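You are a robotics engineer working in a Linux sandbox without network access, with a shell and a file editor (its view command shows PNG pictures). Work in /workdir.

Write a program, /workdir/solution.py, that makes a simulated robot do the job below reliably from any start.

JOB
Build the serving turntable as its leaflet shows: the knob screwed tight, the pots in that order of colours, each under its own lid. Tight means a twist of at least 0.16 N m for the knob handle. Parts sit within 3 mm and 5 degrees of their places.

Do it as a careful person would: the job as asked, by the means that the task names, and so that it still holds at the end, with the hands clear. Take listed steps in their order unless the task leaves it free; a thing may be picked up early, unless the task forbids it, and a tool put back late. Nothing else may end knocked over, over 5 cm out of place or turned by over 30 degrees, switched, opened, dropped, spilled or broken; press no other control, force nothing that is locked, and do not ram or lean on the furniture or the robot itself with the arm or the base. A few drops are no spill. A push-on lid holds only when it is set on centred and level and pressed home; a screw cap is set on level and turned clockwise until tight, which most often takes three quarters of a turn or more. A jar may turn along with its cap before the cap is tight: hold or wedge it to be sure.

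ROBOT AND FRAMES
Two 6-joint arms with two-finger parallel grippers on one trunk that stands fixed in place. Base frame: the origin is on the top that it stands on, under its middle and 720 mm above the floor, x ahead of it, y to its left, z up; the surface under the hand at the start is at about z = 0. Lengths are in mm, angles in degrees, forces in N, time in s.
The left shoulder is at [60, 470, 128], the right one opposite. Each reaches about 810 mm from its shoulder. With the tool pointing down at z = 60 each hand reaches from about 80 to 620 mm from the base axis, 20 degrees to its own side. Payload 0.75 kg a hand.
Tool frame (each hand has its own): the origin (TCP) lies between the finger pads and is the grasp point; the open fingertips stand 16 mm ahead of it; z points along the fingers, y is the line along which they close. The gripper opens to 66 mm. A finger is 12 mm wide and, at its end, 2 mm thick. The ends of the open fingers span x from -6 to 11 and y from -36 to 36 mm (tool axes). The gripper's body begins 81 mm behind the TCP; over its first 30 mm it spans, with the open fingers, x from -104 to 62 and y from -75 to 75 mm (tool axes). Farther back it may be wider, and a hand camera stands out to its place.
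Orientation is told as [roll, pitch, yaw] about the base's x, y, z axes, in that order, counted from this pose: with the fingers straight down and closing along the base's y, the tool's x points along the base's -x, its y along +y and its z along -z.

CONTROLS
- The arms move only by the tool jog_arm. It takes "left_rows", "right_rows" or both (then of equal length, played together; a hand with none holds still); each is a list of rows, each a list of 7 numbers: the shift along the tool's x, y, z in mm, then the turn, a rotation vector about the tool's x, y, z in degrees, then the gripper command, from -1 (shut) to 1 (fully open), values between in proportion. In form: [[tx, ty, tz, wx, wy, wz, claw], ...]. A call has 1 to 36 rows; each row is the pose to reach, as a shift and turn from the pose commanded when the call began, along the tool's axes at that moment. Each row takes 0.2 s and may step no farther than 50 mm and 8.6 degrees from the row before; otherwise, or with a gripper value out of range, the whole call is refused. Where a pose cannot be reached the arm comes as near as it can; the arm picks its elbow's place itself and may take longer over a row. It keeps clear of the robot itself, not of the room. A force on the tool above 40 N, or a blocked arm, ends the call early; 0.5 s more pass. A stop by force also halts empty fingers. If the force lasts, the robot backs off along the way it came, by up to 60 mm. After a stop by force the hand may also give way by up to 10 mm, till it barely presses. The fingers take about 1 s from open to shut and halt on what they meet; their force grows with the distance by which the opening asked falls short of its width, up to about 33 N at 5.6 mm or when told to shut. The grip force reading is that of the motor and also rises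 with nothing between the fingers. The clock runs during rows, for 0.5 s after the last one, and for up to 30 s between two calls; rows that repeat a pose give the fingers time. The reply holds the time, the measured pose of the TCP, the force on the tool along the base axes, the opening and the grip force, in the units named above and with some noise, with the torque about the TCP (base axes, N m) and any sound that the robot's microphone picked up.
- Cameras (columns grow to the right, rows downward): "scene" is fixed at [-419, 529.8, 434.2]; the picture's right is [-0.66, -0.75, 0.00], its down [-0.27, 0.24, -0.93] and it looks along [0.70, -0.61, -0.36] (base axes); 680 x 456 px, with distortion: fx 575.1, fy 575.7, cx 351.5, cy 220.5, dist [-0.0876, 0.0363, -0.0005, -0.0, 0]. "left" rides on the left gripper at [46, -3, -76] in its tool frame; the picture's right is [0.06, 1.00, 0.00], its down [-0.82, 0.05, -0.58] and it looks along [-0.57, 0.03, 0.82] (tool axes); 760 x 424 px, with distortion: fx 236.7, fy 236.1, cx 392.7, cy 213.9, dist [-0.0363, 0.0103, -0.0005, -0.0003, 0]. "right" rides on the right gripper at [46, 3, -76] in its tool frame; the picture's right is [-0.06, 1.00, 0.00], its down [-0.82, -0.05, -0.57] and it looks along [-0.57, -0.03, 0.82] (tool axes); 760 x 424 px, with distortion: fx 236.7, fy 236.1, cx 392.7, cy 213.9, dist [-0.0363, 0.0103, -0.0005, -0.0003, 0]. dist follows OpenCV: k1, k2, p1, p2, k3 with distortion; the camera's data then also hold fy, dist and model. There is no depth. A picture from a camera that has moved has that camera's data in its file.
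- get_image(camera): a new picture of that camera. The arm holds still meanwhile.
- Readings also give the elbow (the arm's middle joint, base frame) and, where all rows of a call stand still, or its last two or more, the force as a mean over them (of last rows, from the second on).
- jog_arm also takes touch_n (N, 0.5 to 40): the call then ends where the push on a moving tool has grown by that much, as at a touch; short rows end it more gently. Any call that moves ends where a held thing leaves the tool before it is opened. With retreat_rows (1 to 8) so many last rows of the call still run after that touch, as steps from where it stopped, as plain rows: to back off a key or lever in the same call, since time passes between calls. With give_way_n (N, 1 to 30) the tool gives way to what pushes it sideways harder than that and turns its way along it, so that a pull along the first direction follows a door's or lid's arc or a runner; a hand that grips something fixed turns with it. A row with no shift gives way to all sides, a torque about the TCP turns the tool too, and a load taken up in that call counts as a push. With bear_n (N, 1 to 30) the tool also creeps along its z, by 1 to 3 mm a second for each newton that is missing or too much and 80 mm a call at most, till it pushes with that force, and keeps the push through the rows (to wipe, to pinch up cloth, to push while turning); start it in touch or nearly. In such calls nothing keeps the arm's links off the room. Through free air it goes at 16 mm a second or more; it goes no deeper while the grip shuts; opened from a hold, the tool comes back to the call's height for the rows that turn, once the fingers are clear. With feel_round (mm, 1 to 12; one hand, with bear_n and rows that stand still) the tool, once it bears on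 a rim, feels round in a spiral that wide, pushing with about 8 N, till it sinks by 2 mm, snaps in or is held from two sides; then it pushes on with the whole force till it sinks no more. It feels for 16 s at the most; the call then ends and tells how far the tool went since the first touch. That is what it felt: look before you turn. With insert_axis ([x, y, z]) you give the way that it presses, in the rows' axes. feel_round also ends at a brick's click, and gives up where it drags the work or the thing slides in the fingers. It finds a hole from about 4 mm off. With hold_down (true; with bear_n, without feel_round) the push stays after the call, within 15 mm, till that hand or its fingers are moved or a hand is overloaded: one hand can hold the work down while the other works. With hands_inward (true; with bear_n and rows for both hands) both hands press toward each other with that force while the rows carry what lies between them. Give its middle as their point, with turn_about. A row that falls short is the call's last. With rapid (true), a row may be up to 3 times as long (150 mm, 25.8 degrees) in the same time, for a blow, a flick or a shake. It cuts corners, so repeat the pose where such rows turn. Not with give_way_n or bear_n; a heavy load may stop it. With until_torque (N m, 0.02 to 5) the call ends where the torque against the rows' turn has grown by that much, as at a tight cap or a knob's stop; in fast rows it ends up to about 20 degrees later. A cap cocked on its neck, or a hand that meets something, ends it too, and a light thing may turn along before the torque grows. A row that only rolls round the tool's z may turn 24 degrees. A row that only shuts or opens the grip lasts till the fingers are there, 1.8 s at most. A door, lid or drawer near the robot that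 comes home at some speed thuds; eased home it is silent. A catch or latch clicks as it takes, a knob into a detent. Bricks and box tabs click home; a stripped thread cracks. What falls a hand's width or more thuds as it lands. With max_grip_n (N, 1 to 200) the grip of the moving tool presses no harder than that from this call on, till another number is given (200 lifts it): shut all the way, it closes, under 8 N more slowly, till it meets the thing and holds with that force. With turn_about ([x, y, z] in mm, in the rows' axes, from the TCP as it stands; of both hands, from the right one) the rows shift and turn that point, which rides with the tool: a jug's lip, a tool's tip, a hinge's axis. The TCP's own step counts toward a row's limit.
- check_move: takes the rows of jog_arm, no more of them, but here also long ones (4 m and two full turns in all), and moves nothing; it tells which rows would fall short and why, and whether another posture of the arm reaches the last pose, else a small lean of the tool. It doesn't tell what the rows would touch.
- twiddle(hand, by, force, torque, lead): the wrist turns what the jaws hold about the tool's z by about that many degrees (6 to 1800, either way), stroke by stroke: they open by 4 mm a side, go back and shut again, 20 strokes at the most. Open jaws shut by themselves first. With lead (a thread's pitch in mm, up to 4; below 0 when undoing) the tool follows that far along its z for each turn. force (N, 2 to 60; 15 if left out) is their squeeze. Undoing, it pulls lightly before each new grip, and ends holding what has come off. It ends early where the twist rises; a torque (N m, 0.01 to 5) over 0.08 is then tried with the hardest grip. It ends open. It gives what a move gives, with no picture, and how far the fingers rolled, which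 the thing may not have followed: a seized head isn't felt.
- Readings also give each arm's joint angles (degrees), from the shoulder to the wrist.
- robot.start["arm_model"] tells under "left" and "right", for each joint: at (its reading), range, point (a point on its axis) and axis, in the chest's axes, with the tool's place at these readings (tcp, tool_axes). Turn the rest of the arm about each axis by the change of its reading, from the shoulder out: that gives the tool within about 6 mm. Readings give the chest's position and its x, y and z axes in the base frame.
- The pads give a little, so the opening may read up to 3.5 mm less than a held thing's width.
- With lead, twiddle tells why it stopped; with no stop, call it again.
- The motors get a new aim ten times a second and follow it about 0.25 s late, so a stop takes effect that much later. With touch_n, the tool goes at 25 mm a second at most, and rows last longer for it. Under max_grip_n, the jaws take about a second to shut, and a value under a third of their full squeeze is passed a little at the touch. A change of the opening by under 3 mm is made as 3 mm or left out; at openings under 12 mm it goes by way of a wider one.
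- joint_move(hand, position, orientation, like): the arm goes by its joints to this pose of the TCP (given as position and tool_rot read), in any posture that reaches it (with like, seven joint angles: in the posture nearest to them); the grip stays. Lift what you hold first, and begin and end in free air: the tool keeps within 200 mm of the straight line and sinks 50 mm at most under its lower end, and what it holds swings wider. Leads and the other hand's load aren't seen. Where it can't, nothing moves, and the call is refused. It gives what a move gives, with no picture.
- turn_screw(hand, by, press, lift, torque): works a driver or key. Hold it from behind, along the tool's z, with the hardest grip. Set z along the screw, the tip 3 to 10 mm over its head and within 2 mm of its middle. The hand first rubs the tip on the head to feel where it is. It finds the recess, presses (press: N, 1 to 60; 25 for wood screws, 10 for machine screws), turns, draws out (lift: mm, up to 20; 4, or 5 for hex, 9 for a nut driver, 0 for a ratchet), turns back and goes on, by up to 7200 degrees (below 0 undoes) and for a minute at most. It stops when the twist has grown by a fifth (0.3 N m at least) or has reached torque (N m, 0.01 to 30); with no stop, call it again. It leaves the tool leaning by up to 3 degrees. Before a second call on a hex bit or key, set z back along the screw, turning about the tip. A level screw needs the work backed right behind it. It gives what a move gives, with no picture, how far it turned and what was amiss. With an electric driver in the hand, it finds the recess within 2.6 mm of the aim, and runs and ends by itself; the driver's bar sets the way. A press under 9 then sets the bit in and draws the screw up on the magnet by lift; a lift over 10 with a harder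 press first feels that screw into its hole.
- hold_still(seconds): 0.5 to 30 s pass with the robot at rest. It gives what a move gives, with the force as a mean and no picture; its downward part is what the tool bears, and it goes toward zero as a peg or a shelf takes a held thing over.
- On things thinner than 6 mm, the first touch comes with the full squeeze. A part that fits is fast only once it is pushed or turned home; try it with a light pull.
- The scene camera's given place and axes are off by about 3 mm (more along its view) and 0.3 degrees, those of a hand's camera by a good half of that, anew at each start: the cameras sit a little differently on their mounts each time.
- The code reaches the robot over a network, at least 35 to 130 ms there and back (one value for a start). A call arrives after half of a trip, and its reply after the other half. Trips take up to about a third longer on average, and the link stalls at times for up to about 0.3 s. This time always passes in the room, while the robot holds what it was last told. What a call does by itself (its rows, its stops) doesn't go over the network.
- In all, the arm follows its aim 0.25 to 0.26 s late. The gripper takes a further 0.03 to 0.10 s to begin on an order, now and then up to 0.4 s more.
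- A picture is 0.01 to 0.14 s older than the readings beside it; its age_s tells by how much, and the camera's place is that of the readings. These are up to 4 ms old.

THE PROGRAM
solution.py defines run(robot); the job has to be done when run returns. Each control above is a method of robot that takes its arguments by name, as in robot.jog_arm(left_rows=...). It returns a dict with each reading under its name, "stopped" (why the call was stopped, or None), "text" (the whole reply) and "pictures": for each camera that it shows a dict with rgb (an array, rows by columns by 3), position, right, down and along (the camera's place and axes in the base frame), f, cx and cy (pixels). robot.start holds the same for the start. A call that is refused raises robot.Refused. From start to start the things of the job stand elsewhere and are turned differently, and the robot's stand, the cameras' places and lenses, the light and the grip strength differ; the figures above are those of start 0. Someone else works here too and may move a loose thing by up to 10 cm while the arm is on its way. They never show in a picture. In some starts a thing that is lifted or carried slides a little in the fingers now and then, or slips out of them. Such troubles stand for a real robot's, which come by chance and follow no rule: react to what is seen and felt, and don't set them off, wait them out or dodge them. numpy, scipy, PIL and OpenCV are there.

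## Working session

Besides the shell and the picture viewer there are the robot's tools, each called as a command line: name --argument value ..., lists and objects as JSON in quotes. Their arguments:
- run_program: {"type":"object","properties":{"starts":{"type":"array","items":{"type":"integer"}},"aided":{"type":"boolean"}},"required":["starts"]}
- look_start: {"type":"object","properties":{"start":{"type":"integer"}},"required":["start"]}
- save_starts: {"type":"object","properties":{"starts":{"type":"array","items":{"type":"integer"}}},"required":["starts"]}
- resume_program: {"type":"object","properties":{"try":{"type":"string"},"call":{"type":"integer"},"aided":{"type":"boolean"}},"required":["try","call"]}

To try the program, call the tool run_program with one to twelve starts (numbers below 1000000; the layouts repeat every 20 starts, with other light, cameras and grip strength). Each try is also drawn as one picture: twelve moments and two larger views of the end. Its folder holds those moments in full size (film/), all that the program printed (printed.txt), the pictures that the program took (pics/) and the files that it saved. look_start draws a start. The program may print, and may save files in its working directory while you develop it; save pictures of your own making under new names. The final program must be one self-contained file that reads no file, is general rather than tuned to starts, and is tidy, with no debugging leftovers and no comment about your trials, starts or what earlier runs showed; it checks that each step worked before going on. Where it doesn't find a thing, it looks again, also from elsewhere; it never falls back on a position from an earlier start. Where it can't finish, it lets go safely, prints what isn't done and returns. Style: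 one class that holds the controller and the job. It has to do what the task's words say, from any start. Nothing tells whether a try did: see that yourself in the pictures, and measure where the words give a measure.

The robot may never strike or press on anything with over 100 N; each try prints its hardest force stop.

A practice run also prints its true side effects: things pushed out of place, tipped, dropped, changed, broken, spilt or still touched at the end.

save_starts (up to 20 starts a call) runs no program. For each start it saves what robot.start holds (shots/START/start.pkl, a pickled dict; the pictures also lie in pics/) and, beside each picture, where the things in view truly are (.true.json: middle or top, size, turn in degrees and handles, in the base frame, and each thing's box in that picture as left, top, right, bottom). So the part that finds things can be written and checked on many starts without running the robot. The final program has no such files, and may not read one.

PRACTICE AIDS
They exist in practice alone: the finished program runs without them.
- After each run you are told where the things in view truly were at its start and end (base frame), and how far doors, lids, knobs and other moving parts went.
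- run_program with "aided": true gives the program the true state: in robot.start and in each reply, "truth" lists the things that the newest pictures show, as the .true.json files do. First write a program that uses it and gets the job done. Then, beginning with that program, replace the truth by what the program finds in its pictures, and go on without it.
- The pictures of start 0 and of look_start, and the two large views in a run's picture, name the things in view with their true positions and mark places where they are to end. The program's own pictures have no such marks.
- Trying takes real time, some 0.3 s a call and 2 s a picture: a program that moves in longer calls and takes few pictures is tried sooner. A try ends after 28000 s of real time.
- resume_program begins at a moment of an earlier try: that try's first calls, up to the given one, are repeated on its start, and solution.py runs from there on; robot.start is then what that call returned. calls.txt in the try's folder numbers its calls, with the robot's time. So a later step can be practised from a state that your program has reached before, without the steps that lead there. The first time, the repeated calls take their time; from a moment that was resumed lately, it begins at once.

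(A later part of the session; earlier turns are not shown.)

```bash
cd /workdir; cat dev/parts/e_room.py; sed -n 1,330p dev/parts/f_job.py
```

```text
# ---------------------------------------------------------------- room for the hand

# Cylinders (x, y, radius, top) that are always there: the table, the robot's pole and the arms' feet.
FIXTURES = [(0, 0, 5000, 0), (0, 0, 48, 70), (-10, 0, 32, 600), (60, 470, 62, 180), (60, -470, 62, 180)]
LEANS = (0, 10, 20, 30, 40)
# How each kind is held: the height of the spot on its axis, where that spot lies between the pads, the width there,
# the opening with which it is taken and let go, and how far the hand may lean. How it is set in: the height above its
# seat where it first can touch, how well it is aimed, and for each narrow place the height that is aimed at and the
# height below which it has passed.
GRASPS = {
    'ball': Record(height=10, pad=(3.7, 0, 11.5), width=20, opening=38, leans=LEANS,
                   entry=2, hover=50, aim=1.2, stages=()),
    'platter': Record(height=31, pad=(4, 0, 0), width=38, opening=60, leans=LEANS,
                      entry=57, hover=14, aim=0.6, stages=((52, 55), (40, 42.5), (-2, 2.5))),
    'knob': Record(height=51, pad=(0, 0, 0), width=32, opening=48, leans=(0,),
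                   entry=12, hover=12, aim=0.6, stages=((6.5, 10.5),)),
    'pot': Record(height=33, pad=(4, 0, 0), width=56, opening=66, leans=LEANS,
                  entry=8, hover=25, aim=0.8, stages=((3, 5.5), (-2, 2.2))),
    'lid': Record(height=25, pad=(3.7, 0, 9), width=16, opening=36, leans=LEANS,
                  entry=7, hover=30, aim=0.6, stages=((3, 5.5), (-2, 2.0))),
}


def block(*spans):
    ticks = [np.linspace(low, high, int(np.ceil((high - low) / 13)) + 1) for low, high in spans]
    return np.stack(np.meshgrid(*ticks), -1).reshape(-1, 3)


def hand_points(opening):
    """Points that outline a hand: its rail, its camera, the housing opposite that, and its fingers."""
    parts = [block((-28, 28), (-75, 75), (-76, -76)), block((36, 62), (-12, 12), (-66, -66)),
             block((-106, -40), (-24, 24), (-95, -95)), block((-106, -106), (-24, 24), (-150, -110))]
    for z in np.linspace(TIP, -62, 7):
        rise = TIP - z
        finger = block((-2 - rise / 5, 9 + min(rise / 4, 8)), (opening / 2, opening / 2 + 2 + rise / 2), (z, z))
        parts += [finger, finger * (1, -1, 1)]
    return np.vstack(parts)


def gaps(points, things):
    """How far each point is from the nearest fixture or thing; all that lies behind the leaflet counts as solid."""
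    nearest = np.full(points.shape[:-1], np.inf)
    for x, y, radius, top in FIXTURES + [(*thing.pose[:2, 3], radius, thing.pose[2, 3] + top)
                                         for thing in things for radius, _, top in thing.shape.solids]:
        aside = np.hypot(points[..., 0] - x, points[..., 1] - y) - radius
        nearest = np.minimum(nearest, np.maximum(aside, points[..., 2] - top))
    for leaflet in (thing for thing in things if thing.kind == 'leaflet'):
        local = (points - spot(leaflet.pose)) @ LEAFLET_SLOPE[:3, :3] - LEAFLET_CORNERS[1]
        nearest = np.minimum(nearest, np.max([local[..., 0], local[..., 2], points[..., 2] - 265], 0) - 3)
    return nearest


def room(tools, opening, things):
    """How much room a hand has to spare at each pose, allowing more for its body than for its fingertips."""
    points = hand_points(opening)
    return (gaps(apply(tools, points), things) - 0.1 * (TIP - points[:, 2])).min(-1)


def grip_for(kind, lean):
    """Where a part is to lie in the frame of a hand that takes it leaning."""
    grasp = GRASPS[kind]
    tip_aside = 0.06 * lean if kind == 'ball' else 0.0
    return shift(*grasp.pad) @ shift(x=tip_aside) @ np.linalg.inv(shift(z=grasp.height) @ attitude(0, lean))


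def tool_for(point, heading, grip):
    """The pose of a hand that faces a heading and has the part in its grip standing level on a point."""
    hold = np.linalg.inv(grip)
    return shift(*point) @ turn(z=heading - heading_of(hold)) @ hold


def best_heading(arm, point, grip, opening, rise, things, tried=()):
    """The cost and heading of the best way for an arm to hold a part on a point and to lift it from there."""
    turns = np.arange(-140, 141, 10)
    tools = np.array([tool_for(point, heading, grip) for heading in turns + bearing(point - arm.shoulder)])
    spare = REACH - np.maximum(stretch(arm, tools), stretch(arm, shift(z=rise) @ tools))
    turns, tools, spare = (column[spare > 0] for column in (turns, tools, spare))
    free, headings = room(tools, opening, things), turns + bearing(point - arm.shoulder)
    costs = (turns / 60) ** 2 + np.maximum(8 - free, 0) ** 2 / 6 + np.maximum(15 - spare, 0) / 10
    costs += sum(np.abs(wrap(headings - heading)) < 25 for heading in tried)
    for index in np.argsort(costs):
        if free[index] > -3 and posture(arm, tools[index]) is not None:
            return costs[index], headings[index]
    return np.inf, None


def within_reach(arm, pose):
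    """A pose, drawn toward the shoulder as far as the arm's reach asks."""
    inward = polar(-2, bearing(spot(pose, WRIST) - arm.shoulder))
    for _ in range(150):
        if stretch(arm, pose) > REACH:
            pose = shift(*inward) @ pose
    return pose


def crossing(arm, start, end, pace):
    """Poses between two postures: the wrist goes straight, and the hand turns as the joints would turn it."""
    first, last = spot(actual(arm, start), WRIST), spot(actual(arm, end), WRIST)
    shares = eased(max(np.linalg.norm(last - first), 5 * np.abs(end - start).max()) / pace)[:, None]
    poses = actual(arm, start + shares * (end - start))
    poses[:, :3, 3] += first + shares * (last - first) - spot(poses, WRIST)
    return poses


def route(arm, goal, things):
    """The poses of the lowest way to a goal that leaves room for the hand and its load: up, across and down."""
    start = actual(arm, arm.joints)
    load = np.zeros((0, 3))
    if arm.held:
        radius = arm.held.shape.solids[0][0]
        load = apply(arm.grip, np.vstack([circle(ring, 0, 12 + int(ring / 2)) for ring in np.arange(radius, 0, -9)]))
    low, high = sorted([start[2, 3], goal[2, 3]])
    best, most = None, -np.inf
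    for level in np.append(low, np.arange(high, high + 160, 10)):
        corners = [within_reach(arm, shift(z=max(0, level - pose[2, 3])) @ pose) for pose in (start, goal)]
        ends = [posture(arm, corner) for corner in corners]
        if ends[0] is None or ends[1] is None:
            continue
        tools = crossing(arm, *ends, 8)
        free = min(room(tools, max(arm.width, arm.opening), things).min(),
                   gaps(apply(tools, load), things).min(initial=np.inf))
        if free > most + 1:
            most, best = free, [*line(start, corners[0], 25), *crossing(arm, *ends, 36), *line(corners[1], goal, 25)]
        if free > 10:
            break
    return best if most > -3 else None


# ---------------------------------------------------------------- the job

# Hand poses (x, y, z, heading) of the left arm, mirrored for the right one, that together overlook its half.
LOOKOUTS = [(270, 70, 230, -20), (410, 240, 230, 0), (280, 300, 240, 0), (140, 210, 270, 0), (170, 100, 220, -30),
            (230, 430, 260, 0), (390, 400, 220, 0), (370, 130, 210, -10), (170, 300, 160, -20), (340, 330, 160, -20)]
PARK = (270, 390, 230, -10)
# Hand poses (distance from the base's axis, z, lean, roll) from which an arm is calibrated.
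CHECKS = [(80, 185, 15, 0), (85, 170, 15, 45), (85, 170, 15, -45), (125, 140, 30, 0), (110, 130, 0, 0)]
# How high each part sits above the foot of its host, and a ball above the table while it lies in its block.
BALL_SEAT, PLATTER_SEAT, KNOB_SEAT, POT_SEAT, LID_SEAT, BALL_BLOCK = 22.0, 42.0, 45.0, 10.0, 35.0, 11.0
# The angles of the last joint between which a stroke turns the knob.
STROKE = (-160, 135)
# The torque reading in N m at which the knob is tight: the 0.16 that is asked for, and the wrist's own friction.
TIGHT = 0.235
# The distance from the shoulder within which pots and lids are set with ease.
NEAR = 540


def station(arm, x, y, z, heading):
    return within_reach(arm, shift(x, arm.side * y, z) @ attitude(arm.side * heading))


def hover_rise(thing):
    """How far above its grasp a hand has to be for its fingertips to clear a thing and its neighbours."""
    grasp = GRASPS[thing.kind]
    return max(thing.shape.top + 12, 55 - thing.rest[2, 3]) - grasp.height + TIP - grasp.pad[2]


def rise(arm, pose):
    return actual(arm, arm.joints)[2, 3] - pose[2, 3]


def grips(arm, thing):
    return abs(arm.width - GRASPS[thing.kind].width + 1) < 4


def loose(things):
    return [thing for thing in things if not thing.placed]


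def levelled(thing, pose):
    if thing.kind == 'leaflet':
        return shift(*pose[:2, 3]) @ thing.rest
    return shift(*pose[:2, 3]) @ thing.rest @ turn(z=bearing(pose[:3, 0]))


def convincing(result, support=0.57):
    return result.seen > 0.45 and result.support > support and np.linalg.norm(spot(result.relative)) < 480


def plainly_shown(view, thing):
    """Whether a picture has to show a thing well if it stands where it did."""
    sight_line = spot(view.pose) - spot(thing.pose)
    return np.linalg.norm(sight_line) < min(330, 1.4 * sight_line[2]) \
        and show(view, thing.shape.edges, thing.pose)[3].mean() > 0.85


class Unfinished(Exception):
    """The job can't go on."""


class Setback(Exception):
    """A step has to be begun again."""


class TurntableJob:
    def __init__(self, robot):
        self.robot = robot
        self.left, self.right = self.arms = [make_arm(robot.start, name) for name in ('left', 'right')]
        self.leaflet = make_thing('leaflet', 'printed brown')
        self.base = make_thing('base', 'dark brown')
        self.balls = [make_thing('ball', 'steel', BALL_BLOCK) for _ in RINGS]
        self.platter = make_thing('platter', 'brown')
        self.knob = make_thing('knob', 'walnut')
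        self.pots = {colour: make_thing('pot', colour) for colour in POT_COLOURS}
        self.lids = {colour: make_thing('lid', colour) for colour in POT_COLOURS}
        self.things = [self.base, self.leaflet, self.platter, *self.pots.values(), *self.lids.values(), self.knob,
                       *self.balls]
        self.order, self.holes, self.lead = None, None, None
        self.calibrated = self.tight = False
        self.sightings, self.stays = [], []
        self.reply = None
        self.read(robot.start)

    # ------------------------------------------------------------ moving

    def read(self, reply):
        self.reply = reply
        for arm in self.arms:
            joints = np.array(reply[arm.name + '_joint angles'])[JOINTS]
            arm.joints = solve(reported, arm, read_pose(reply, arm.name), joints)
            arm.width = reply[arm.name + '_grip_width']

    def sync(self, arm):
        """Makes the pose from which rows are counted a known one again: the one that holds the arm where it is."""
        aim = arm.joints + arm.lag.mean(0) * leverage(arm, arm.joints)
        pose = reported(arm, aim)
        angles = Rotation.from_matrix((pose @ FINGERS_DOWN)[:3, :3]).as_euler('xyz', degrees=True)
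        arm.aim = arm.joints
        self.read(self.robot.joint_move(hand=arm.name, position=spot(pose).tolist(), orientation=angles.tolist(),
                                        like=np.insert(arm.joints, 2, 0).tolist()))
        arm.aim = aim

    def send(self, arm, rows, aim, **options):
        """Plays rows that end at an aim for the joints, and tells whether all of them ran."""
        rows = np.c_[rows, np.full(len(rows), 2 * arm.opening / OPEN - 1)]
        self.read(self.robot.jog_arm(**{arm.name + '_rows': rows.tolist()}, **options))
        arm.aim = aim
        if self.reply['stopped'] or 'out of reach' in self.reply['text'] or 'short' in self.reply['text']:
            self.sync(arm)
            return False
        return True

    def play(self, arm, aims, **options):
        """Sends aims for the joints as rows, and tells whether all of them ran."""
        steps = [arm.aim]
        for aim in aims:
            way = between(*reported(arm, np.array([steps[-1], aim])))
            count = 1 + int(max(np.linalg.norm(way[:3]) / 45, np.linalg.norm(way[3:]) / 8))
            steps.extend(np.linspace(steps[-1], aim, count + 1)[1:])
        chunks = [np.array(steps[first:first + 36]) for first in range(1, len(steps), 36)]
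        return all(self.send(arm, between(reported(arm, arm.aim), reported(arm, chunk)), chunk[-1], **options)
                   for chunk in chunks)

    def roll(self, arm, angle, pace, **options):
        """Turns the last joint alone to an angle, and tells whether it got there."""
        way = angle - arm.aim[5]
        turns = [*np.linspace(0, way, int(abs(way) / pace) + 2)[1:], way, way]
        return self.send(arm, np.outer(turns, np.eye(6)[5]), np.append(arm.aim[:5], angle), **options)

    def drive(self, arm, poses, learn=0.4, **options):
        """Takes the tool through true poses, aiming each joint past them by as much as it has been trailing."""
        start = goal = turned = arm.joints
        aims = []
        for pose in poses:
            goal = solve(actual, arm, pose, goal)
            moving = np.abs(goal - turned) > 0.03
            arm.sense, turned = np.where(moving, goal > turned, arm.sense), np.where(moving, goal, turned)
            aims.append(goal + arm.lag[arm.sense, range(6)] * leverage(arm, goal))
        arm.parked = False
        if not self.play(arm, aims + aims[-1:], **options):
            return False
        miss = np.clip((goal - arm.joints) / leverage(arm, goal), -0.8, 0.8)
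        arm.lag[arm.sense, range(6)] += learn * miss * (np.abs(goal - start) > 0.03)
        return True

    def move(self, arm, goal, pace=10, **options):
        return self.drive(arm, line(actual(arm, arm.joints), goal, pace), **options)

    def press(self, arm, depth):
        """Aims the tool below what it rests on; the soft joints turn each millimetre into about a newton."""
        self.move(arm, shift(z=-depth) @ actual(arm, arm.joints), learn=0)

    def travel(self, arm, goal):
        other = self.arms[arm is self.left]
        if not other.parked and not other.held:
            self.park(other)
        self.go(arm, goal)

    def go(self, arm, goal):
        poses = route(arm, goal, self.obstacles())
        if poses is None:
            raise Setback(f'the {arm.name} hand finds no clear way')
        if not self.drive(arm, poses):
            raise Setback(f'the {arm.name} hand was stopped on its way')

    def park(self, arm):
        self.go(arm, station(arm, *PARK))
        arm.parked = True

    def settle(self, arm, goal, tolerance=0.35):
        """Nudges the tool until it stands over a goal, leaving alone what is already near enough."""
        for _ in range(6):
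            now, aim = actual(arm, arm.joints), goal.copy()
            if np.linalg.norm(between(now, goal)[3:]) < 0.7:
                aim[:3, :3] = now[:3, :3]
            if abs(now[2, 3] - goal[2, 3]) < max(1.2, tolerance):
                aim[2, 3] = now[2, 3]
            if np.abs(between(now, aim)).max() < tolerance:
                break
            self.move(arm, aim, learn=0.3)

    def set_opening(self, arm, opening):
        arm.opening = opening
        self.play(arm, [arm.aim])

    # ------------------------------------------------------------ seeing

    def obstacles(self, target=None):
        left_out = [target, *(arm.held for arm in self.arms)]
        return [thing for thing in self.things if thing.pose is not None and all(thing is not one for one in left_out)]

    def look(self, arm):
        picture = self.robot.get_image(camera=arm.name)['pictures'][arm.name]
        arm.joints = solve(reported, arm, camera_pose(picture) @ np.linalg.inv(arm.given_mount), arm.joints)
        view = make_view(picture, None)
        view.arm, view.joints, view.width = arm, arm.joints, arm.width
        self.orient(view)
        arm.table = view.table = table_shade(view, arm.table)
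        return view

    def orient(self, view):
        view.tool = actual(view.arm, view.joints)
        view.pose = view.tool @ true_mount(view.arm)
        for arm in self.arms:
            if arm.held:
                arm.held.pose = actual(arm, arm.joints) @ arm.grip

    def measure(self, view, thing, span, spread=(50, 50, 1.5, .3, .3, 20), expected=None):
        if expected is None:
            expected = shift(*view.pose[:2, 3]) @ thing.rest if thing.pose is None else thing.pose
        if thing is self.platter:
            thing.shape = platter_shape([spot(pot.seat, (0, 0, 42 + 2 * self.lids[colour].placed))
                                         for colour, pot in self.pots.items() if pot.placed])
        cover_up(view, [other for other in self.things if other.pose is not None and other is not thing])
        return find(view, thing, expected, span, spread)

    def sight(self, view, thing, span=12):
        """Looks for a thing near where it was, and notes where it is."""
        result = self.measure(view, thing, span)
        if result:
            if thing.kind in ('base', 'platter', 'pot', 'lid') and not thing.placed and convincing(result, 0.65):
                if thing.stay is not None and apart(result.pose, self.stays[thing.stay]) > 7:
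                    thing.stay = None
                self.record(view, thing, result)
            self.put(thing, view.pose @ result.relative)
        return result

    def record(self, view, thing, result):
        """Adds a sighting of a thing that stands level at a known height to the calibration."""
        if thing.stay is None:
            thing.stay = len(self.stays)
            self.stays.append(levelled(thing, result.pose))
        result.hand, result.stay, result.joints = int(view.arm is self.right), thing.stay, view.joints
        self.sightings.append(result)
        misses = calibrate(self.arms, self.sightings, self.stays)
        self.orient(view)
        return misses

    def put(self, thing, pose):
        """Notes where a thing is; what sits on it goes along."""
        thing.pose = levelled(thing, pose)
        for other in self.things:
            if other.host is thing:
                self.put(other, thing.pose @ other.seat)

    def calibrate_arm(self, arm):
        """Finds the errors of an arm's readings from pictures of the base in several postures."""
        base, rough = self.base, (50, 50, 8, 3, 3, 20)
        for lookout in [LOOKOUTS[0], *LOOKOUTS]:
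            self.travel(arm, shift(z=max(0, 220 - lookout[2])) @ station(arm, *lookout))
            view, base.stay, count, pictures = self.look(arm), None, len(self.sightings), []
            result = self.measure(view, base, 300, rough)
            if result is None:
                continue
            for check in [None, *CHECKS]:
                if check:
                    distance, height, lean, roll = check
                    heading = bearing(spot(base.pose) - arm.shoulder)
                    pose = shift(*base.pose[:2, 3], height) @ turn(z=heading) @ shift(x=-distance) @ attitude(0, lean)
                    self.travel(arm, within_reach(arm, pose @ turn(z=roll)))
                    view = self.look(arm)
                    result = self.measure(view, base, 45, rough)
                pictures.append(view.picture)
                if result:
                    misses = self.record(view, base, result)
                    self.put(base, self.stays[base.stay])
            if len(self.sightings) - count > 4 and misses[count:].max() < 12:
                arm.mount = shift(*camera_offset(pictures, arm.given_mount)) @ arm.given_mount
                calibrate(self.arms, self.sightings, self.stays)
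                return
            del self.sightings[count:]
            arm.errors = np.zeros_like(arm.errors)
        raise Unfinished('the base was not found')

    def calibrate_arms(self):
        for arm in self.arms:
            self.sync(arm)
        self.calibrate_arm(self.left)
        first = self.base.stay
        self.calibrate_arm(self.right)
        if apart(self.stays[first], self.stays[self.base.stay]) < 35:
            for sighting in self.sightings:
                sighting.stay = first
            self.base.stay = first
            calibrate(self.arms, self.sightings, self.stays)
        self.put(self.base, self.stays[self.base.stay])
        self.base.sure = self.calibrated = True

    def scan(self, view, focus, refuted):
        """Measures again what lies loose, and looks all over the picture for what is missing or has gone."""
        for thing in self.things:
            if thing.host or thing is self.leaflet and self.order:
                continue
            if thing.pose is not None:
                result = self.sight(view, thing)
                if result and convincing(result):
                    thing.sure = True
                    if thing is self.leaflet:
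                        self.order = read_colours(view, result)
                elif thing is focus or not result and plainly_shown(view, thing):
                    thing.pose, thing.sure, self.lead = None, False, spot(thing.pose)
            if thing.pose is None:
                self.discover(view, thing, refuted)

    def discover(self, view, thing, refuted):
        """Looks all over a picture for a thing, at each height at which it may lie."""
        for height in (BALL_BLOCK, 0, BALL_SEAT) if thing.kind == 'ball' and self.holes else [self.floor(thing, None)]:
            thing.rest = thing.rest if thing is self.leaflet else shift(z=height)
            result = self.measure(view, thing, 400)
            if result and result.seen > 0.5 and self.floor(thing, result.pose) == height \
                    and (thing.placed or gaps(spot(result.pose)[None] + (0, 0, 60), self.obstacles()) > -9) \
                    and (convincing(result) or all(apart(result.pose, pose) > 25 for pose in refuted)):
                self.put(thing, result.pose)
                return

    def floor(self, thing, pose):
        """The height at which a thing rests if it lies at a place."""
        if thing.kind != 'ball':
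            return PLATTER_SEAT * (thing is self.base.host)
        if self.holes is None or any(apart(pose, hole) < 9 for hole in self.holes):
            return BALL_BLOCK
        return BALL_SEAT * (self.base.pose is not None and apart(pose, self.base.pose) < 98)

    def overlook(self, point, arm=None, roll=0):
        """An arm, and a pose in free air from which its camera has a good view of a point."""
        arm = arm or min(self.arms, key=lambda arm: np.linalg.norm(point - arm.shoulder))
        above = shift(*point) @ shift(z=160) @ turn(z=bearing(point - arm.shoulder))
        poses = [within_reach(arm, above @ shift(x=-back) @ attitude(0, back / 6) @ turn(z=roll))
                 for back in (0, 60, 120, 180)]
```

```bash
cd /workdir; sed -n 331,760p dev/parts/f_job.py
```

```text
        return arm, max(poses, key=lambda pose: min(15, room(pose, OPEN, self.obstacles())))

    def search(self):
        """Looks from one lookout after the other, and closer at what is doubtful, till every part is found."""
        lookouts = [(arm, station(arm, *lookout)) for lookouts in (LOOKOUTS[:4], LOOKOUTS[4:])
                    for arm in (self.right, self.left) for lookout in lookouts]
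        if self.holes and self.lead is not None:
            lookouts.sort(key=lambda lookout: apart(lookout[1], shift(*self.lead)))
            lookouts.insert(0, self.overlook(self.lead))
        refuted = []
        for count in range(60):
            wanted = [thing for thing in self.things if not thing.sure or thing is self.leaflet and not self.order]
            focus = next((thing for thing in wanted if thing.pose is not None), None)
            if not wanted:
                self.holes = self.holes or [ball.pose for ball in self.balls]
                return
            if focus and (self.holes or count >= 8):
                refuted.append(focus.pose)
                arm, pose = self.overlook(spot(focus.pose))
            elif lookouts:
                focus, (arm, pose) = None, lookouts.pop(0)
            else:
                break
            arm.opening = OPEN
            try:
                self.travel(arm, pose)
            except Setback:
                pass
            self.scan(self.look(arm), focus, refuted)
        raise Unfinished('these were not found: ' + ', '.join(thing.name for thing in wanted))

    def locate(self, view, thing):
        """Measures where a thing is now, or the turntable that bears it; looks again from higher up if need be."""
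        arm = view.arm
        while thing.host:
            thing = thing.host
        if self.sight(view, thing):
            return
        start = actual(arm, arm.joints)
        self.move(arm, shift(z=15) @ start)
        self.move(arm, within_reach(arm, shift(z=70) @ start), 20)
        if not self.sight(self.look(arm), thing):
            thing.sure, self.lead = False, spot(thing.pose)
            raise Setback(f'the {thing.name} is not where it was')
        self.go(arm, start)

    def seated(self, view, thing):
        """Whether a picture shows a placed part in its seat. The seat is then noted as it is seen."""
        result = self.measure(view, thing, 6, (5, 5, 4, 4, 4, 5))
        if not result or apart(result.pose, thing.pose) > 4.5:
            return False
        if thing.kind == 'pot':
            thing.pose = levelled(thing, result.pose)
            thing.seat = np.linalg.inv(thing.host.pose) @ thing.pose
        return thing.kind == 'ball' or abs(result.pose[2, 3] - thing.pose[2, 3]) < 3 and slant(result.pose) < 6

    def confirm(self, arm, things):
        """Checks from here, and then from elsewhere, that parts sit in their seats; those that don't are loose."""
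        centre = spot(self.base.pose, (0, 0, 40 * self.platter.placed))
        for roll in (None, 0, 70, -70):
            if roll is not None:
                self.travel(arm, self.overlook(centre, arm, roll)[1])
            view = self.look(arm)
            self.sight(view, self.base.host or self.base)
            things = [thing for thing in things if not self.seated(view, thing)]
            if not things:
                return
        for thing in things:
            thing.placed, thing.host, thing.sure, self.lead = False, None, False, spot(thing.pose)
        raise Setback('not in its seat: ' + ', '.join(thing.name for thing in things))

    # ------------------------------------------------------------ taking and setting down

    def plan(self, arm, thing, point):
        """The cost, grip and heading of the best way for an arm to take a thing and set it on a point."""
        grasp = GRASPS[thing.kind]
        others = self.obstacles(thing)
        best = (np.inf, None, None)
        for lean in grasp.leans:
            if lean / 8 < best[0]:
                grip = grip_for(thing.kind, lean)
                cost, heading = best_heading(arm, spot(thing.pose), grip, grasp.opening, hover_rise(thing), others,
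                                             thing.tried)
                cost += best_heading(arm, point, grip, grasp.opening, grasp.entry + 12, others)[0] + lean / 8
                if cost < best[0]:
                    best = (cost, grip, heading)
        return best

    def approach(self, arm, thing, point):
        """Brings the open fingers round a thing, after a look from right above it."""
        grasp = GRASPS[thing.kind]
        arm.opening = grasp.opening
        for _ in range(3):
            _, grip, heading = self.plan(arm, thing, point)
            if grip is None:
                raise Setback(f'the {thing.name} is out of reach')
            planned = thing.pose
            self.travel(arm, shift(z=hover_rise(thing)) @ tool_for(spot(planned), heading, grip))
            view = self.look(arm)
            self.locate(view, thing)
            for other in self.obstacles(thing):
                if other.kind in GRASPS and not other.placed and apart(other.pose, thing.pose) < 130:
                    self.sight(view, other)
            goal = tool_for(spot(thing.pose), heading, grip)
            if apart(planned, thing.pose) < 8 and room(goal, grasp.opening, self.obstacles(thing)) > -3:
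                break
        else:
            raise Setback(f'the {thing.name} does not stay where it is seen')
        thing.tried.append(heading)
        above = shift(z=hover_rise(thing) - 8) @ goal
        if not self.drive(arm, [*line(actual(arm, arm.joints), above, 6), *line(above, goal, 9)]) \
                or np.linalg.norm(between(actual(arm, arm.joints), goal)[:3]) > 7:
            raise Setback(f'the hand did not get round the {thing.name}')
        self.settle(arm, goal, 0.9)

    def shut(self, arm, thing):
        self.set_opening(arm, 0.0)
        if not grips(arm, thing):
            raise Setback(f'the {thing.name} was not gripped')

    def take(self, arm, thing, point):
        self.approach(arm, thing, point)
        arm.grip, arm.free_lag = np.linalg.inv(actual(arm, arm.joints)) @ thing.pose, arm.lag.copy()
        arm.grip[1, 3] = 0
        arm.held, thing.origin, thing.stay = thing, thing.pose, None
        self.shut(arm, thing)
        self.move(arm, shift(z=12) @ actual(arm, arm.joints), 4)
        self.check_grip(self.look(arm))

    def check_grip(self, view):
        """Checks that the hand still holds its part, and measures how that lies in it."""
        arm = view.arm
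        if not grips(arm, arm.held):
            raise Setback(f'the {arm.held.name} has slipped out')
        cover_up(view, [])
        result = find(view, arm.held, view.tool @ arm.grip, 6, (4, 4, 3, 3, 3, 5))
        if result:
            arm.grip = np.linalg.inv(view.tool) @ result.pose
            self.orient(view)
        return result

    def bring(self, arm, point):
        """Carries the held part to above a point, and tells the hand's heading there."""
        grasp = GRASPS[arm.held.kind]
        _, heading = best_heading(arm, point, arm.grip, grasp.opening, grasp.entry + 12, self.obstacles())
        if heading is None:
            raise Setback(f'the place of the {arm.held.name} is out of reach')
        self.travel(arm, within_reach(arm, shift(z=grasp.entry + grasp.hover) @ tool_for(point, heading, arm.grip)))
        return heading

    def insert(self, arm, goal):
        """Lowers the held part into its seat, feeling round where it catches, and tells whether it is in."""
        for aim, passed in GRASPS[arm.held.kind].stages:
            pressed = shift(z=aim) @ goal
            self.move(arm, pressed, 4, learn=0)
            for radius in (2.4, 3.6):
                if grips(arm, arm.held) and rise(arm, goal) > passed:
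                    self.drive(arm, spiral(pressed, radius), learn=0)
            if not grips(arm, arm.held) or rise(arm, goal) > passed:
                return False
        return True

    def set_in(self, arm, host, seat):
        """Sets the held part in a seat of a host and keeps hold of it; tells the tool's pose with the part home."""
        thing, grasp = arm.held, GRASPS[arm.held.kind]
        for _ in range(3):
            heading = self.bring(arm, spot(host.pose @ seat))
            view = self.look(arm)
            self.check_grip(view)
            if thing is not self.platter:
                self.locate(view, host)
            goal = tool_for(spot(host.pose @ seat), heading, arm.grip)
            above = shift(z=grasp.entry + 5) @ goal
            if self.move(arm, above, 6):
                self.settle(arm, above, grasp.aim)
                if grips(arm, thing) and self.insert(arm, goal):
                    return goal
            if not grips(arm, thing):
                raise Setback(f'the {thing.name} has slipped out')
        raise Setback(f'the {thing.name} does not go in')

    def let_go(self, arm, thing):
        """Opens the fingers and lifts them clear of a thing."""
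        self.set_opening(arm, GRASPS[thing.kind].opening)
        if arm.held:
            arm.held, arm.lag = None, arm.free_lag
        self.move(arm, within_reach(arm, shift(z=hover_rise(thing)) @ actual(arm, arm.joints)), 8)

    def leave(self, arm, host, seat):
        """Leaves the held part in its seat."""
        thing = arm.held
        thing.placed, thing.host, thing.seat, thing.tried = True, host, seat, []
        thing.rest = shift(z=(host.pose @ seat)[2, 3])
        self.put(thing, host.pose @ seat)
        self.let_go(arm, thing)

    def put_back(self, arm):
        """Sets the held part down where it was taken from."""
        thing, point = arm.held, spot(arm.held.origin)
        goal = tool_for(point, self.bring(arm, point), arm.grip)
        self.move(arm, shift(z=8) @ goal, 8)
        self.settle(arm, shift(z=6) @ goal, 1.2)
        self.move(arm, goal, 3, learn=0)
        self.let_go(arm, thing)
        thing.pose = thing.origin

    def free_hands(self):
        """After a setback: puts back what is held, and lifts the open hands. What was handled is to be found again."""
        for arm in self.arms:
            thing = arm.held
            if thing:
                thing.sure, self.lead = False, spot(thing.origin)
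                if grips(arm, thing):
                    self.put_back(arm)
                    continue
                self.lead = spot(actual(arm, arm.joints) @ arm.grip) * (1, 1, 0)
                thing.pose, arm.held, arm.lag = None, None, arm.free_lag
            if not arm.parked:
                if arm.opening == 0:
                    self.set_opening(arm, min(OPEN, max(arm.width + 14, 36)))
                tool = actual(arm, arm.joints)
                self.move(arm, within_reach(arm, shift(z=np.clip(170 - tool[2, 3], 0, 50)) @ tool))

    # ------------------------------------------------------------ the leaflet's steps

    def set_ball(self):
        """Sets a ball in the free ring that is farthest from the balls' side."""
        seat = max(self.free_rings(), key=lambda seat: apart(self.base.pose @ seat, shift(*self.left.shoulder)))
        point = spot(self.base.pose @ seat)
        ball, arm = min(product(loose(self.balls), self.arms), key=lambda choice: self.plan(
            choice[1], choice[0], point)[0] + choice[0].pose[1, 3] / 100 + (choice[1] is self.right))
        self.take(arm, ball, point)
        self.set_in(arm, self.base, seat)
        self.leave(arm, self.base, seat)
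        self.confirm(arm, [ball])

    def free_rings(self):
        seats = [shift(*ring, BALL_SEAT) for ring in RINGS]
        return [seat for seat in seats if all(apart(seat, ball.seat) > 1 for ball in self.balls if ball.placed)]

    def set_platter(self):
        seat = shift(z=PLATTER_SEAT)
        arm = min(self.arms, key=lambda arm: self.plan(arm, self.platter, spot(self.base.pose @ seat))[0])
        self.travel(arm, self.overlook(spot(self.base.pose), arm)[1])
        self.locate(self.look(arm), self.base)
        self.confirm(arm, self.balls)
        self.take(arm, self.platter, spot(self.base.pose @ seat))
        self.set_in(arm, self.base, seat)
        pose = actual(arm, arm.joints) @ arm.grip
        # From now on the platter hides the base, which is therefore reckoned from it.
        self.base.host, self.base.seat = self.platter, np.linalg.inv(seat)
        self.platter.placed, self.platter.rest = True, seat
        self.put(self.platter, pose)
        self.let_go(arm, self.platter)
        self.locate(self.look(arm), self.platter)

    def shortfall(self):
        """How far the spindle stands beyond the reach of the right hand pointing straight down."""
        pose = self.platter.pose @ shift(z=KNOB_SEAT + hover_rise(self.knob) + 4) @ np.linalg.inv(grip_for('knob', 0))
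        return apart(pose, within_reach(self.right, pose))

    def draw_near(self):
        """Slides the turntable by its hub to where the knob can be turned with the wrist alone."""
        arm, platter = self.right, self.platter
        way = shift(*polar(self.shortfall() + 8, bearing(arm.shoulder - spot(platter.pose))))
        self.approach(arm, platter, spot(way @ platter.pose))
        self.shut(arm, platter)
        start = actual(arm, arm.joints)
        self.move(arm, way @ start, 3, learn=0)
        self.put(platter, actual(arm, arm.joints) @ np.linalg.inv(start) @ platter.pose)
        self.sync(arm)
        self.let_go(arm, platter)
        self.locate(self.look(arm), platter)

    def start_knob(self):
        """Sets the knob on the spindle and turns it till its thread has taken."""
        arm, seat = self.right, shift(z=KNOB_SEAT)
        self.take(arm, self.knob, spot(self.platter.pose @ seat))
        goal = self.set_in(arm, self.platter, seat)
        self.roll(arm, STROKE[0], 15)
        self.press(arm, 3)
        if not self.roll(arm, STROKE[1], 12, until_torque=0.12) or not grips(arm, self.knob) or rise(arm, goal) > 10:
            self.roll(arm, STROKE[0], 12)
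            raise Setback('the thread of the knob has not taken')
        self.leave(arm, self.platter, seat)

    def tighten_knob(self):
        """Screws the knob down stroke by stroke, till the wrist feels the twist that is asked for and some more."""
        arm, knob, push = self.right, self.knob, 4
        self.approach(arm, knob, spot(knob.pose))
        for _ in range(14):
            self.roll(arm, STROKE[0], 22)
            self.locate(self.look(arm), knob)
            heading = heading_of(actual(arm, arm.joints))
            self.settle(arm, tool_for(spot(knob.pose), heading, grip_for('knob', 0)), 0.7)
            self.shut(arm, knob)
            if not self.roll(arm, STROKE[1], 12, until_torque=0.12):
                self.press(arm, push)
                self.tight, push = np.median([self.twist(arm) for _ in range(3)]) > TIGHT, min(push + 4, 16)
                self.sync(arm)
            if self.tight:
                self.let_go(arm, knob)
                return
            self.set_opening(arm, GRASPS['knob'].opening)
        raise Setback('the knob does not get tight')

    def twist(self, arm):
        self.roll(arm, min(arm.aim[5] + 10, 170), 2.5)
        return abs(self.reply[arm.name + '_ft_torque'][2])

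    def fill(self, seats):
        """Sets one of the parts, each given with its host and seat; turns the platter if none of those is near."""
        arm = self.right
        poses = [host.pose @ seat for _, host, seat in seats]
        near = [apart(pose, shift(*arm.shoulder)) < NEAR for pose in poses]
        if not any(near) and self.turn_platter(poses):
            return
        costs = [self.plan(arm, thing, spot(pose))[0] + 100 * (not close)
                 for (thing, _, _), pose, close in zip(seats, poses, near)]
        thing, host, seat = seats[np.argmin(costs)]
        self.take(arm, thing, spot(host.pose @ seat))
        self.set_in(arm, host, seat)
        self.leave(arm, host, seat)
        self.confirm(arm, [thing])

    def turn_platter(self, poses):
        """Turns the platter by one of its pots so as to bring the poses near, and tells whether there was a way."""
        arm = self.right

        def spin(angle):
            return self.platter.pose @ turn(z=angle) @ np.linalg.inv(self.platter.pose)

        def distances(poses):
            return apart(np.array(poses), shift(*arm.shoulder))

        choices = [(np.maximum(distances(spin(angle) @ poses) - (NEAR - 25), 0).clip(0, 40).sum() + abs(angle) / 30,
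                    angle, pot) for angle in range(-150, 151, 6) for pot in self.pots.values() if pot.placed
                   and distances([spin(angle * share) @ pot.pose for share in (0, 0.5, 1)]).max() < NEAR + 10
                   and distances(spin(angle) @ poses).min() < NEAR - 10]
        if not choices:
            return False
        _, angle, pot = min(choices, key=lambda choice: choice[0])
        self.approach(arm, pot, spot(pot.pose))
        self.shut(arm, pot)
        start = actual(arm, arm.joints)
        self.drive(arm, [spin(angle * share) @ start for share in eased(abs(angle) / 5)], learn=0)
        self.put(self.platter, self.platter.pose @ turn(z=heading_of(actual(arm, arm.joints)) - heading_of(start)))
        self.let_go(arm, pot)
        self.confirm(arm, [self.lids[pot.colour] if self.lids[pot.colour].placed else pot])
        return True

    def step(self):
        """Does what comes next, and tells whether the job is done."""
        if not self.calibrated:
            self.calibrate_arms()
        self.search()
        if loose(self.balls):
            self.set_ball()
        elif not self.platter.placed:
            self.set_platter()
        elif not self.tight and self.shortfall() > 0:
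            self.draw_near()
        elif not self.knob.placed:
            self.start_knob()
        elif not self.tight:
            self.tighten_knob()
        elif loose(self.pots.values()):
            self.fill([(pot, self.platter, shift(*WELLS[self.order.index(pot.colour)], POT_SEAT))
                       for pot in loose(self.pots.values())])
        elif loose(self.lids.values()):
            self.fill([(lid, self.pots[lid.colour], shift(z=LID_SEAT)) for lid in loose(self.lids.values())])
        else:
            self.confirm(self.right, list(self.lids.values()))
            return True
        return False

    def assemble(self):
        setbacks = 0
        for _ in range(90):
            try:
                if setbacks:
                    self.free_hands()
                if self.step():
                    return
                setbacks = 0
            except (Setback, self.robot.Refused) as setback:
                print(f'Setback: {setback}')
                setbacks += 1
                if setbacks > 7:
                    break
        raise Unfinished('there were too many setbacks')

    def withdraw(self):
        """Ends with both hands empty and clear of the work."""
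        for action in (self.free_hands, *(partial(self.retire, arm) for arm in self.arms)):
            try:
                action()
            except (Setback, self.robot.Refused) as setback:
                print(f'Setback: {setback}')

    def retire(self, arm):
        """Parks an arm; a part that could not be put back is first set down right where it is."""
        if arm.held:
            tool = actual(arm, arm.joints)
            self.move(arm, shift(z=-spot(tool @ arm.grip)[2]) @ tool, 5, touch_n=8)
            self.let_go(arm, arm.held)
        if not arm.parked:
            self.park(arm)

    def run(self):
        try:
            self.assemble()
            print('The turntable is built.')
        except Unfinished as reason:
            parts = [thing.name for thing in loose(self.things) if thing.kind in GRASPS]
            print(f'Not done, as {reason}. Not placed: {", ".join(parts) or "nothing"}.',
                  '' if self.tight else 'The knob is not tight.')
        self.withdraw()


def run(robot):
    TurntableJob(robot).run()
```

```bash
cd /workdir; cat dev/lab.py dev/vw.py dev/use.sh dev/ed.py dev/build.py; cat solution.py; nproc; free -g
```

```text
# development harness around the job: logging, overlays, checkpoints
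import pickle,sys,time,traceback,copy,os
from job import *
import job
np.set_printoptions(precision=1,suppress=True,linewidth=220)
LOG=[None]
def note(*a):
    if LOG[0] is None: LOG[0]=open('log.txt','w')
    print(*a,file=LOG[0],flush=True)
def both(*a): print(*a); note(*a)
class Counter:
    def __init__(s,robot,n=0): s.r=robot; s.n=n; s.start=robot.start; s.Refused=robot.Refused; s.last=None; s.truth={}
    def __getattr__(s,k):
        f=getattr(s.r,k)
        def g(**a):
            s.n+=1
            try: r=f(**a)
            except s.Refused as e: both(f'  [{s.n}] REFUSED',str(e)[:200]); raise
            s.last=r; t=r.get('text','')
            if r.get('stopped') or 'reach' in t or 'short' in t: (note if 'torque grew' in str(r.get('stopped')) else both)(f'  [{s.n}] {k} STOP',(r.get('stopped') or t[-200:])[:200])
            if any(w in t.lower() for w in('sound','heard','click','thud')): both(f'  [{s.n}] SOUND',[l[:150] for l in t.split('\n') if any(w in l.lower() for w in('sound','heard','click','thud'))])
            return r
        return g
def overlay(v,items):
    im=v.picture['rgb'][...,::-1].copy()
    for edges,P,col in items:
        _,u,_,seen=show(v,edges,P)
        for x in u[seen].round().astype(int): im[min(max(x[1],0),423),min(max(x[0],0),759)]=col
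    return im
def rs(r): return f'seen {r.seen:.2f} sup {r.support:.2f} like {r.likeness:.2f}'
class Lab(TurntableJob):
    verbose=True; until=None
    def log(s,*a): note(f'[{s.robot.n}|{s.reply["clock"]:.0f}s]',*a)
    def look(s,arm):
        v=super().look(arm); v.n=s.robot.n; p=dict(v.picture); p['rgb']=cv2.imencode('.png',p['rgb'])[1]
        pickle.dump(dict(picture=p,pose=v.pose,tool=v.tool,width=v.width,table=v.table,arm=arm.name,held=arm.held and arm.held.name,grip=arm.grip,things=[(t.kind,t.colour,t.pose,t.rest) for t in s.things]),open(f'v{v.n:04d}.pkl','wb'))
        s.log('look',arm.name,spot(v.tool)); return v
    def measure(s,view,thing,span,*a,**k):
        r=super().measure(view,thing,span,*a,**k)
        if r or span<100: s.log('  see' if span<100 else '  FIND',thing.name,'none' if r is None else f'{spot(r.pose)} {rs(r)} tilt {slant(r.pose):.1f}'+(f' d={spot(r.pose)-spot(thing.pose)}' if thing.pose is not None else ''))
        return r
    def check_grip(s,view):
        g=view.arm.grip; r=super().check_grip(view)
        s.log('  grip',view.arm.held.name,'none' if r is None else f'{between(g,view.arm.grip)} {rs(r)} w {view.arm.width}'); return r
    def state(s,arm,goal=None,tag=''):
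        T=actual(arm,arm.joints); s.log(tag,'at',spot(T),'' if goal is None else f'err {spot(T)-spot(goal)} rot {between(goal,T)[3:]}','w',arm.width,'F',s.reply[arm.name+'_contact_force'],'T',s.reply[arm.name+'_ft_torque'])
    def shut(s,arm,thing):
        T=actual(arm,arm.joints); s.log('shut on',thing.name,'lean %.0f'%slant(T),'j6 %.0f'%arm.joints[5],'in tool',between(T,thing.pose@shift(z=GRASPS[thing.kind].height))[:3])
        try: super().shut(arm,thing)
        finally: s.log('  width',arm.width)
    def insert(s,arm,goal):
        s.state(arm,goal,'insert '+arm.held.name); s.goal=goal; ok=super().insert(arm,goal); s.goal=None; s.log('  inserted',ok); return ok
    def drive(s,arm,poses,*a,**k):
        ok=super().drive(arm,poses,*a,**k)
        if getattr(s,'goal',None) is not None: s.state(arm,s.goal,'    spiral' if len(poses)==33 else '    down')
        return ok
    def roll(s,arm,angle,pace,**k):
        ok=super().roll(arm,angle,pace,**k)
        if angle>-150: s.state(arm,None,f'  roll {ok} j6 {arm.joints[5]:.0f}')
        return ok
    def free_hands(s):
        s.goal=None; super().free_hands()
    def step(s):
        s.save(s.robot.n)
        if s.until and s.until(s): raise Unfinished('stop asked')
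        try: return super().step()
        except Setback as e: s.log('SETBACK',e); print(f'[{s.robot.n}]',end=' '); raise
    def search(s):
        n=s.robot.n; super().search()
        if s.robot.n>n: s.log('searched in',s.robot.n-n,'calls'); s.summary()
    def save(s,tag):
        d={k:v for k,v in s.__dict__.items() if k not in('robot','reply','until')}
        pickle.dump((s.robot.n,d),open(f'ck_{tag}.pkl','wb')); note('=== STEP',s.robot.n,'placed',sum(t.placed for t in s.things),'real %.0f'%(time.time()-T0))
    @classmethod
    def load(cls,robot,path):
        n,d=pickle.load(open(path,'rb')); s=cls.__new__(cls); s.__dict__.update(d); s.robot=Counter(robot,n); s.reply=robot.start
        for t in s.things: t.shape=SHAPES[t.kind]
        if 'left_position' in robot.start: s.read(robot.start)
        return s
    def summary(s):
        note('order',s.order); note('errors',s.left.errors,s.right.errors)
        note({t.name:None if t.pose is None else tuple(spot(t.pose)[:2].round().astype(int).tolist()) for t in s.things if t.kind!='ball'},[None if t.pose is None else tuple(spot(t.pose)[:2].round().astype(int).tolist()) for t in s.balls])
T0=time.time()
def full(robot): Lab(Counter(robot)).run()
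from lab import *
from mont import *
import glob
def loadv(f):
    d=pickle.load(open(f,'rb'))
    if d['picture']['rgb'].ndim<3: d['picture']['rgb']=cv2.imdecode(d['picture']['rgb'],1)
    v=make_view(d['picture'],d['pose']); v.tool=d['tool']; v.width=d['width']; v.table=d['table']; v.d=d; T=[]
    for k,c,p,rest in d['things']:
        t=make_thing(k,c); t.pose=p; t.rest=rest; T.append(t)
    v.T=T; v.known=[t for t in T if t.pose is not None]; cover_up(v,[]); return v
def vfile(run,n): return glob.glob(f'/workdir/runs/{run}*/v{n:04d}.pkl')[0]
def vs(run): return [int(f[-8:-4]) for f in sorted(glob.glob(f'/workdir/runs/{run}*/v*.pkl'))]
def sheet(run,ns,cols=2,scale=1.0,ov=True,box=None):
    ims=[]
    for n in ns:
        v=loadv(vfile(run,n)); im=overlay(v,[(t.shape.edges,t.pose,(255,255,0)) for t in v.known] if ov else [])[::-1,::-1].copy()
        ims.append(im if box is None else im[box[1]:box[3],box[0]:box[2]].copy())
    mont(ims,'/workdir/view/a.jpg',cols,scale,[str(n) for n in ns])
if __name__=='__main__': sheet(sys.argv[1],[int(x) for x in sys.argv[2:]])
#!/bin/bash
# use.sh            -> full logged run ; use.sh RUN CALL -> resume from a checkpoint
cd /workdir/dev; python build.py
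if [ -z "$1" ]; then B="lab.full(robot)"; else B="lab.Lab.load(robot,'/workdir/runs/$1/ck_$2.pkl').run()"; fi
printf "import sys; sys.path.insert(0,'/workdir/dev')\nimport lab\ndef run(robot): $B\n" > ../solution.py
def sub(p,*pairs):
    p='/workdir/dev/parts/'+p; s=open(p).read()
    for a,b in pairs:
        assert s.count(a)==1,(p,a,s.count(a))
        s=s.replace(a,b)
    open(p,'w').write(s)
import glob,sys
s=''.join(open(f).read().rstrip('\n')+'\n\n\n' for f in sorted(glob.glob('/workdir/dev/parts/*.py'))).rstrip('\n')+'\n'
open('/workdir/dev/job.py','w').write(s)
if len(sys.argv)>1: open('/workdir/solution.py','w').write(s)
import sys; sys.path.insert(0,'/workdir/dev')
import lab
def run(robot): lab.full(robot)
2
               total        used        free      shared  buff/cache   available
Mem:               3           0           3           0           0           3
Swap:              0           0           0
```

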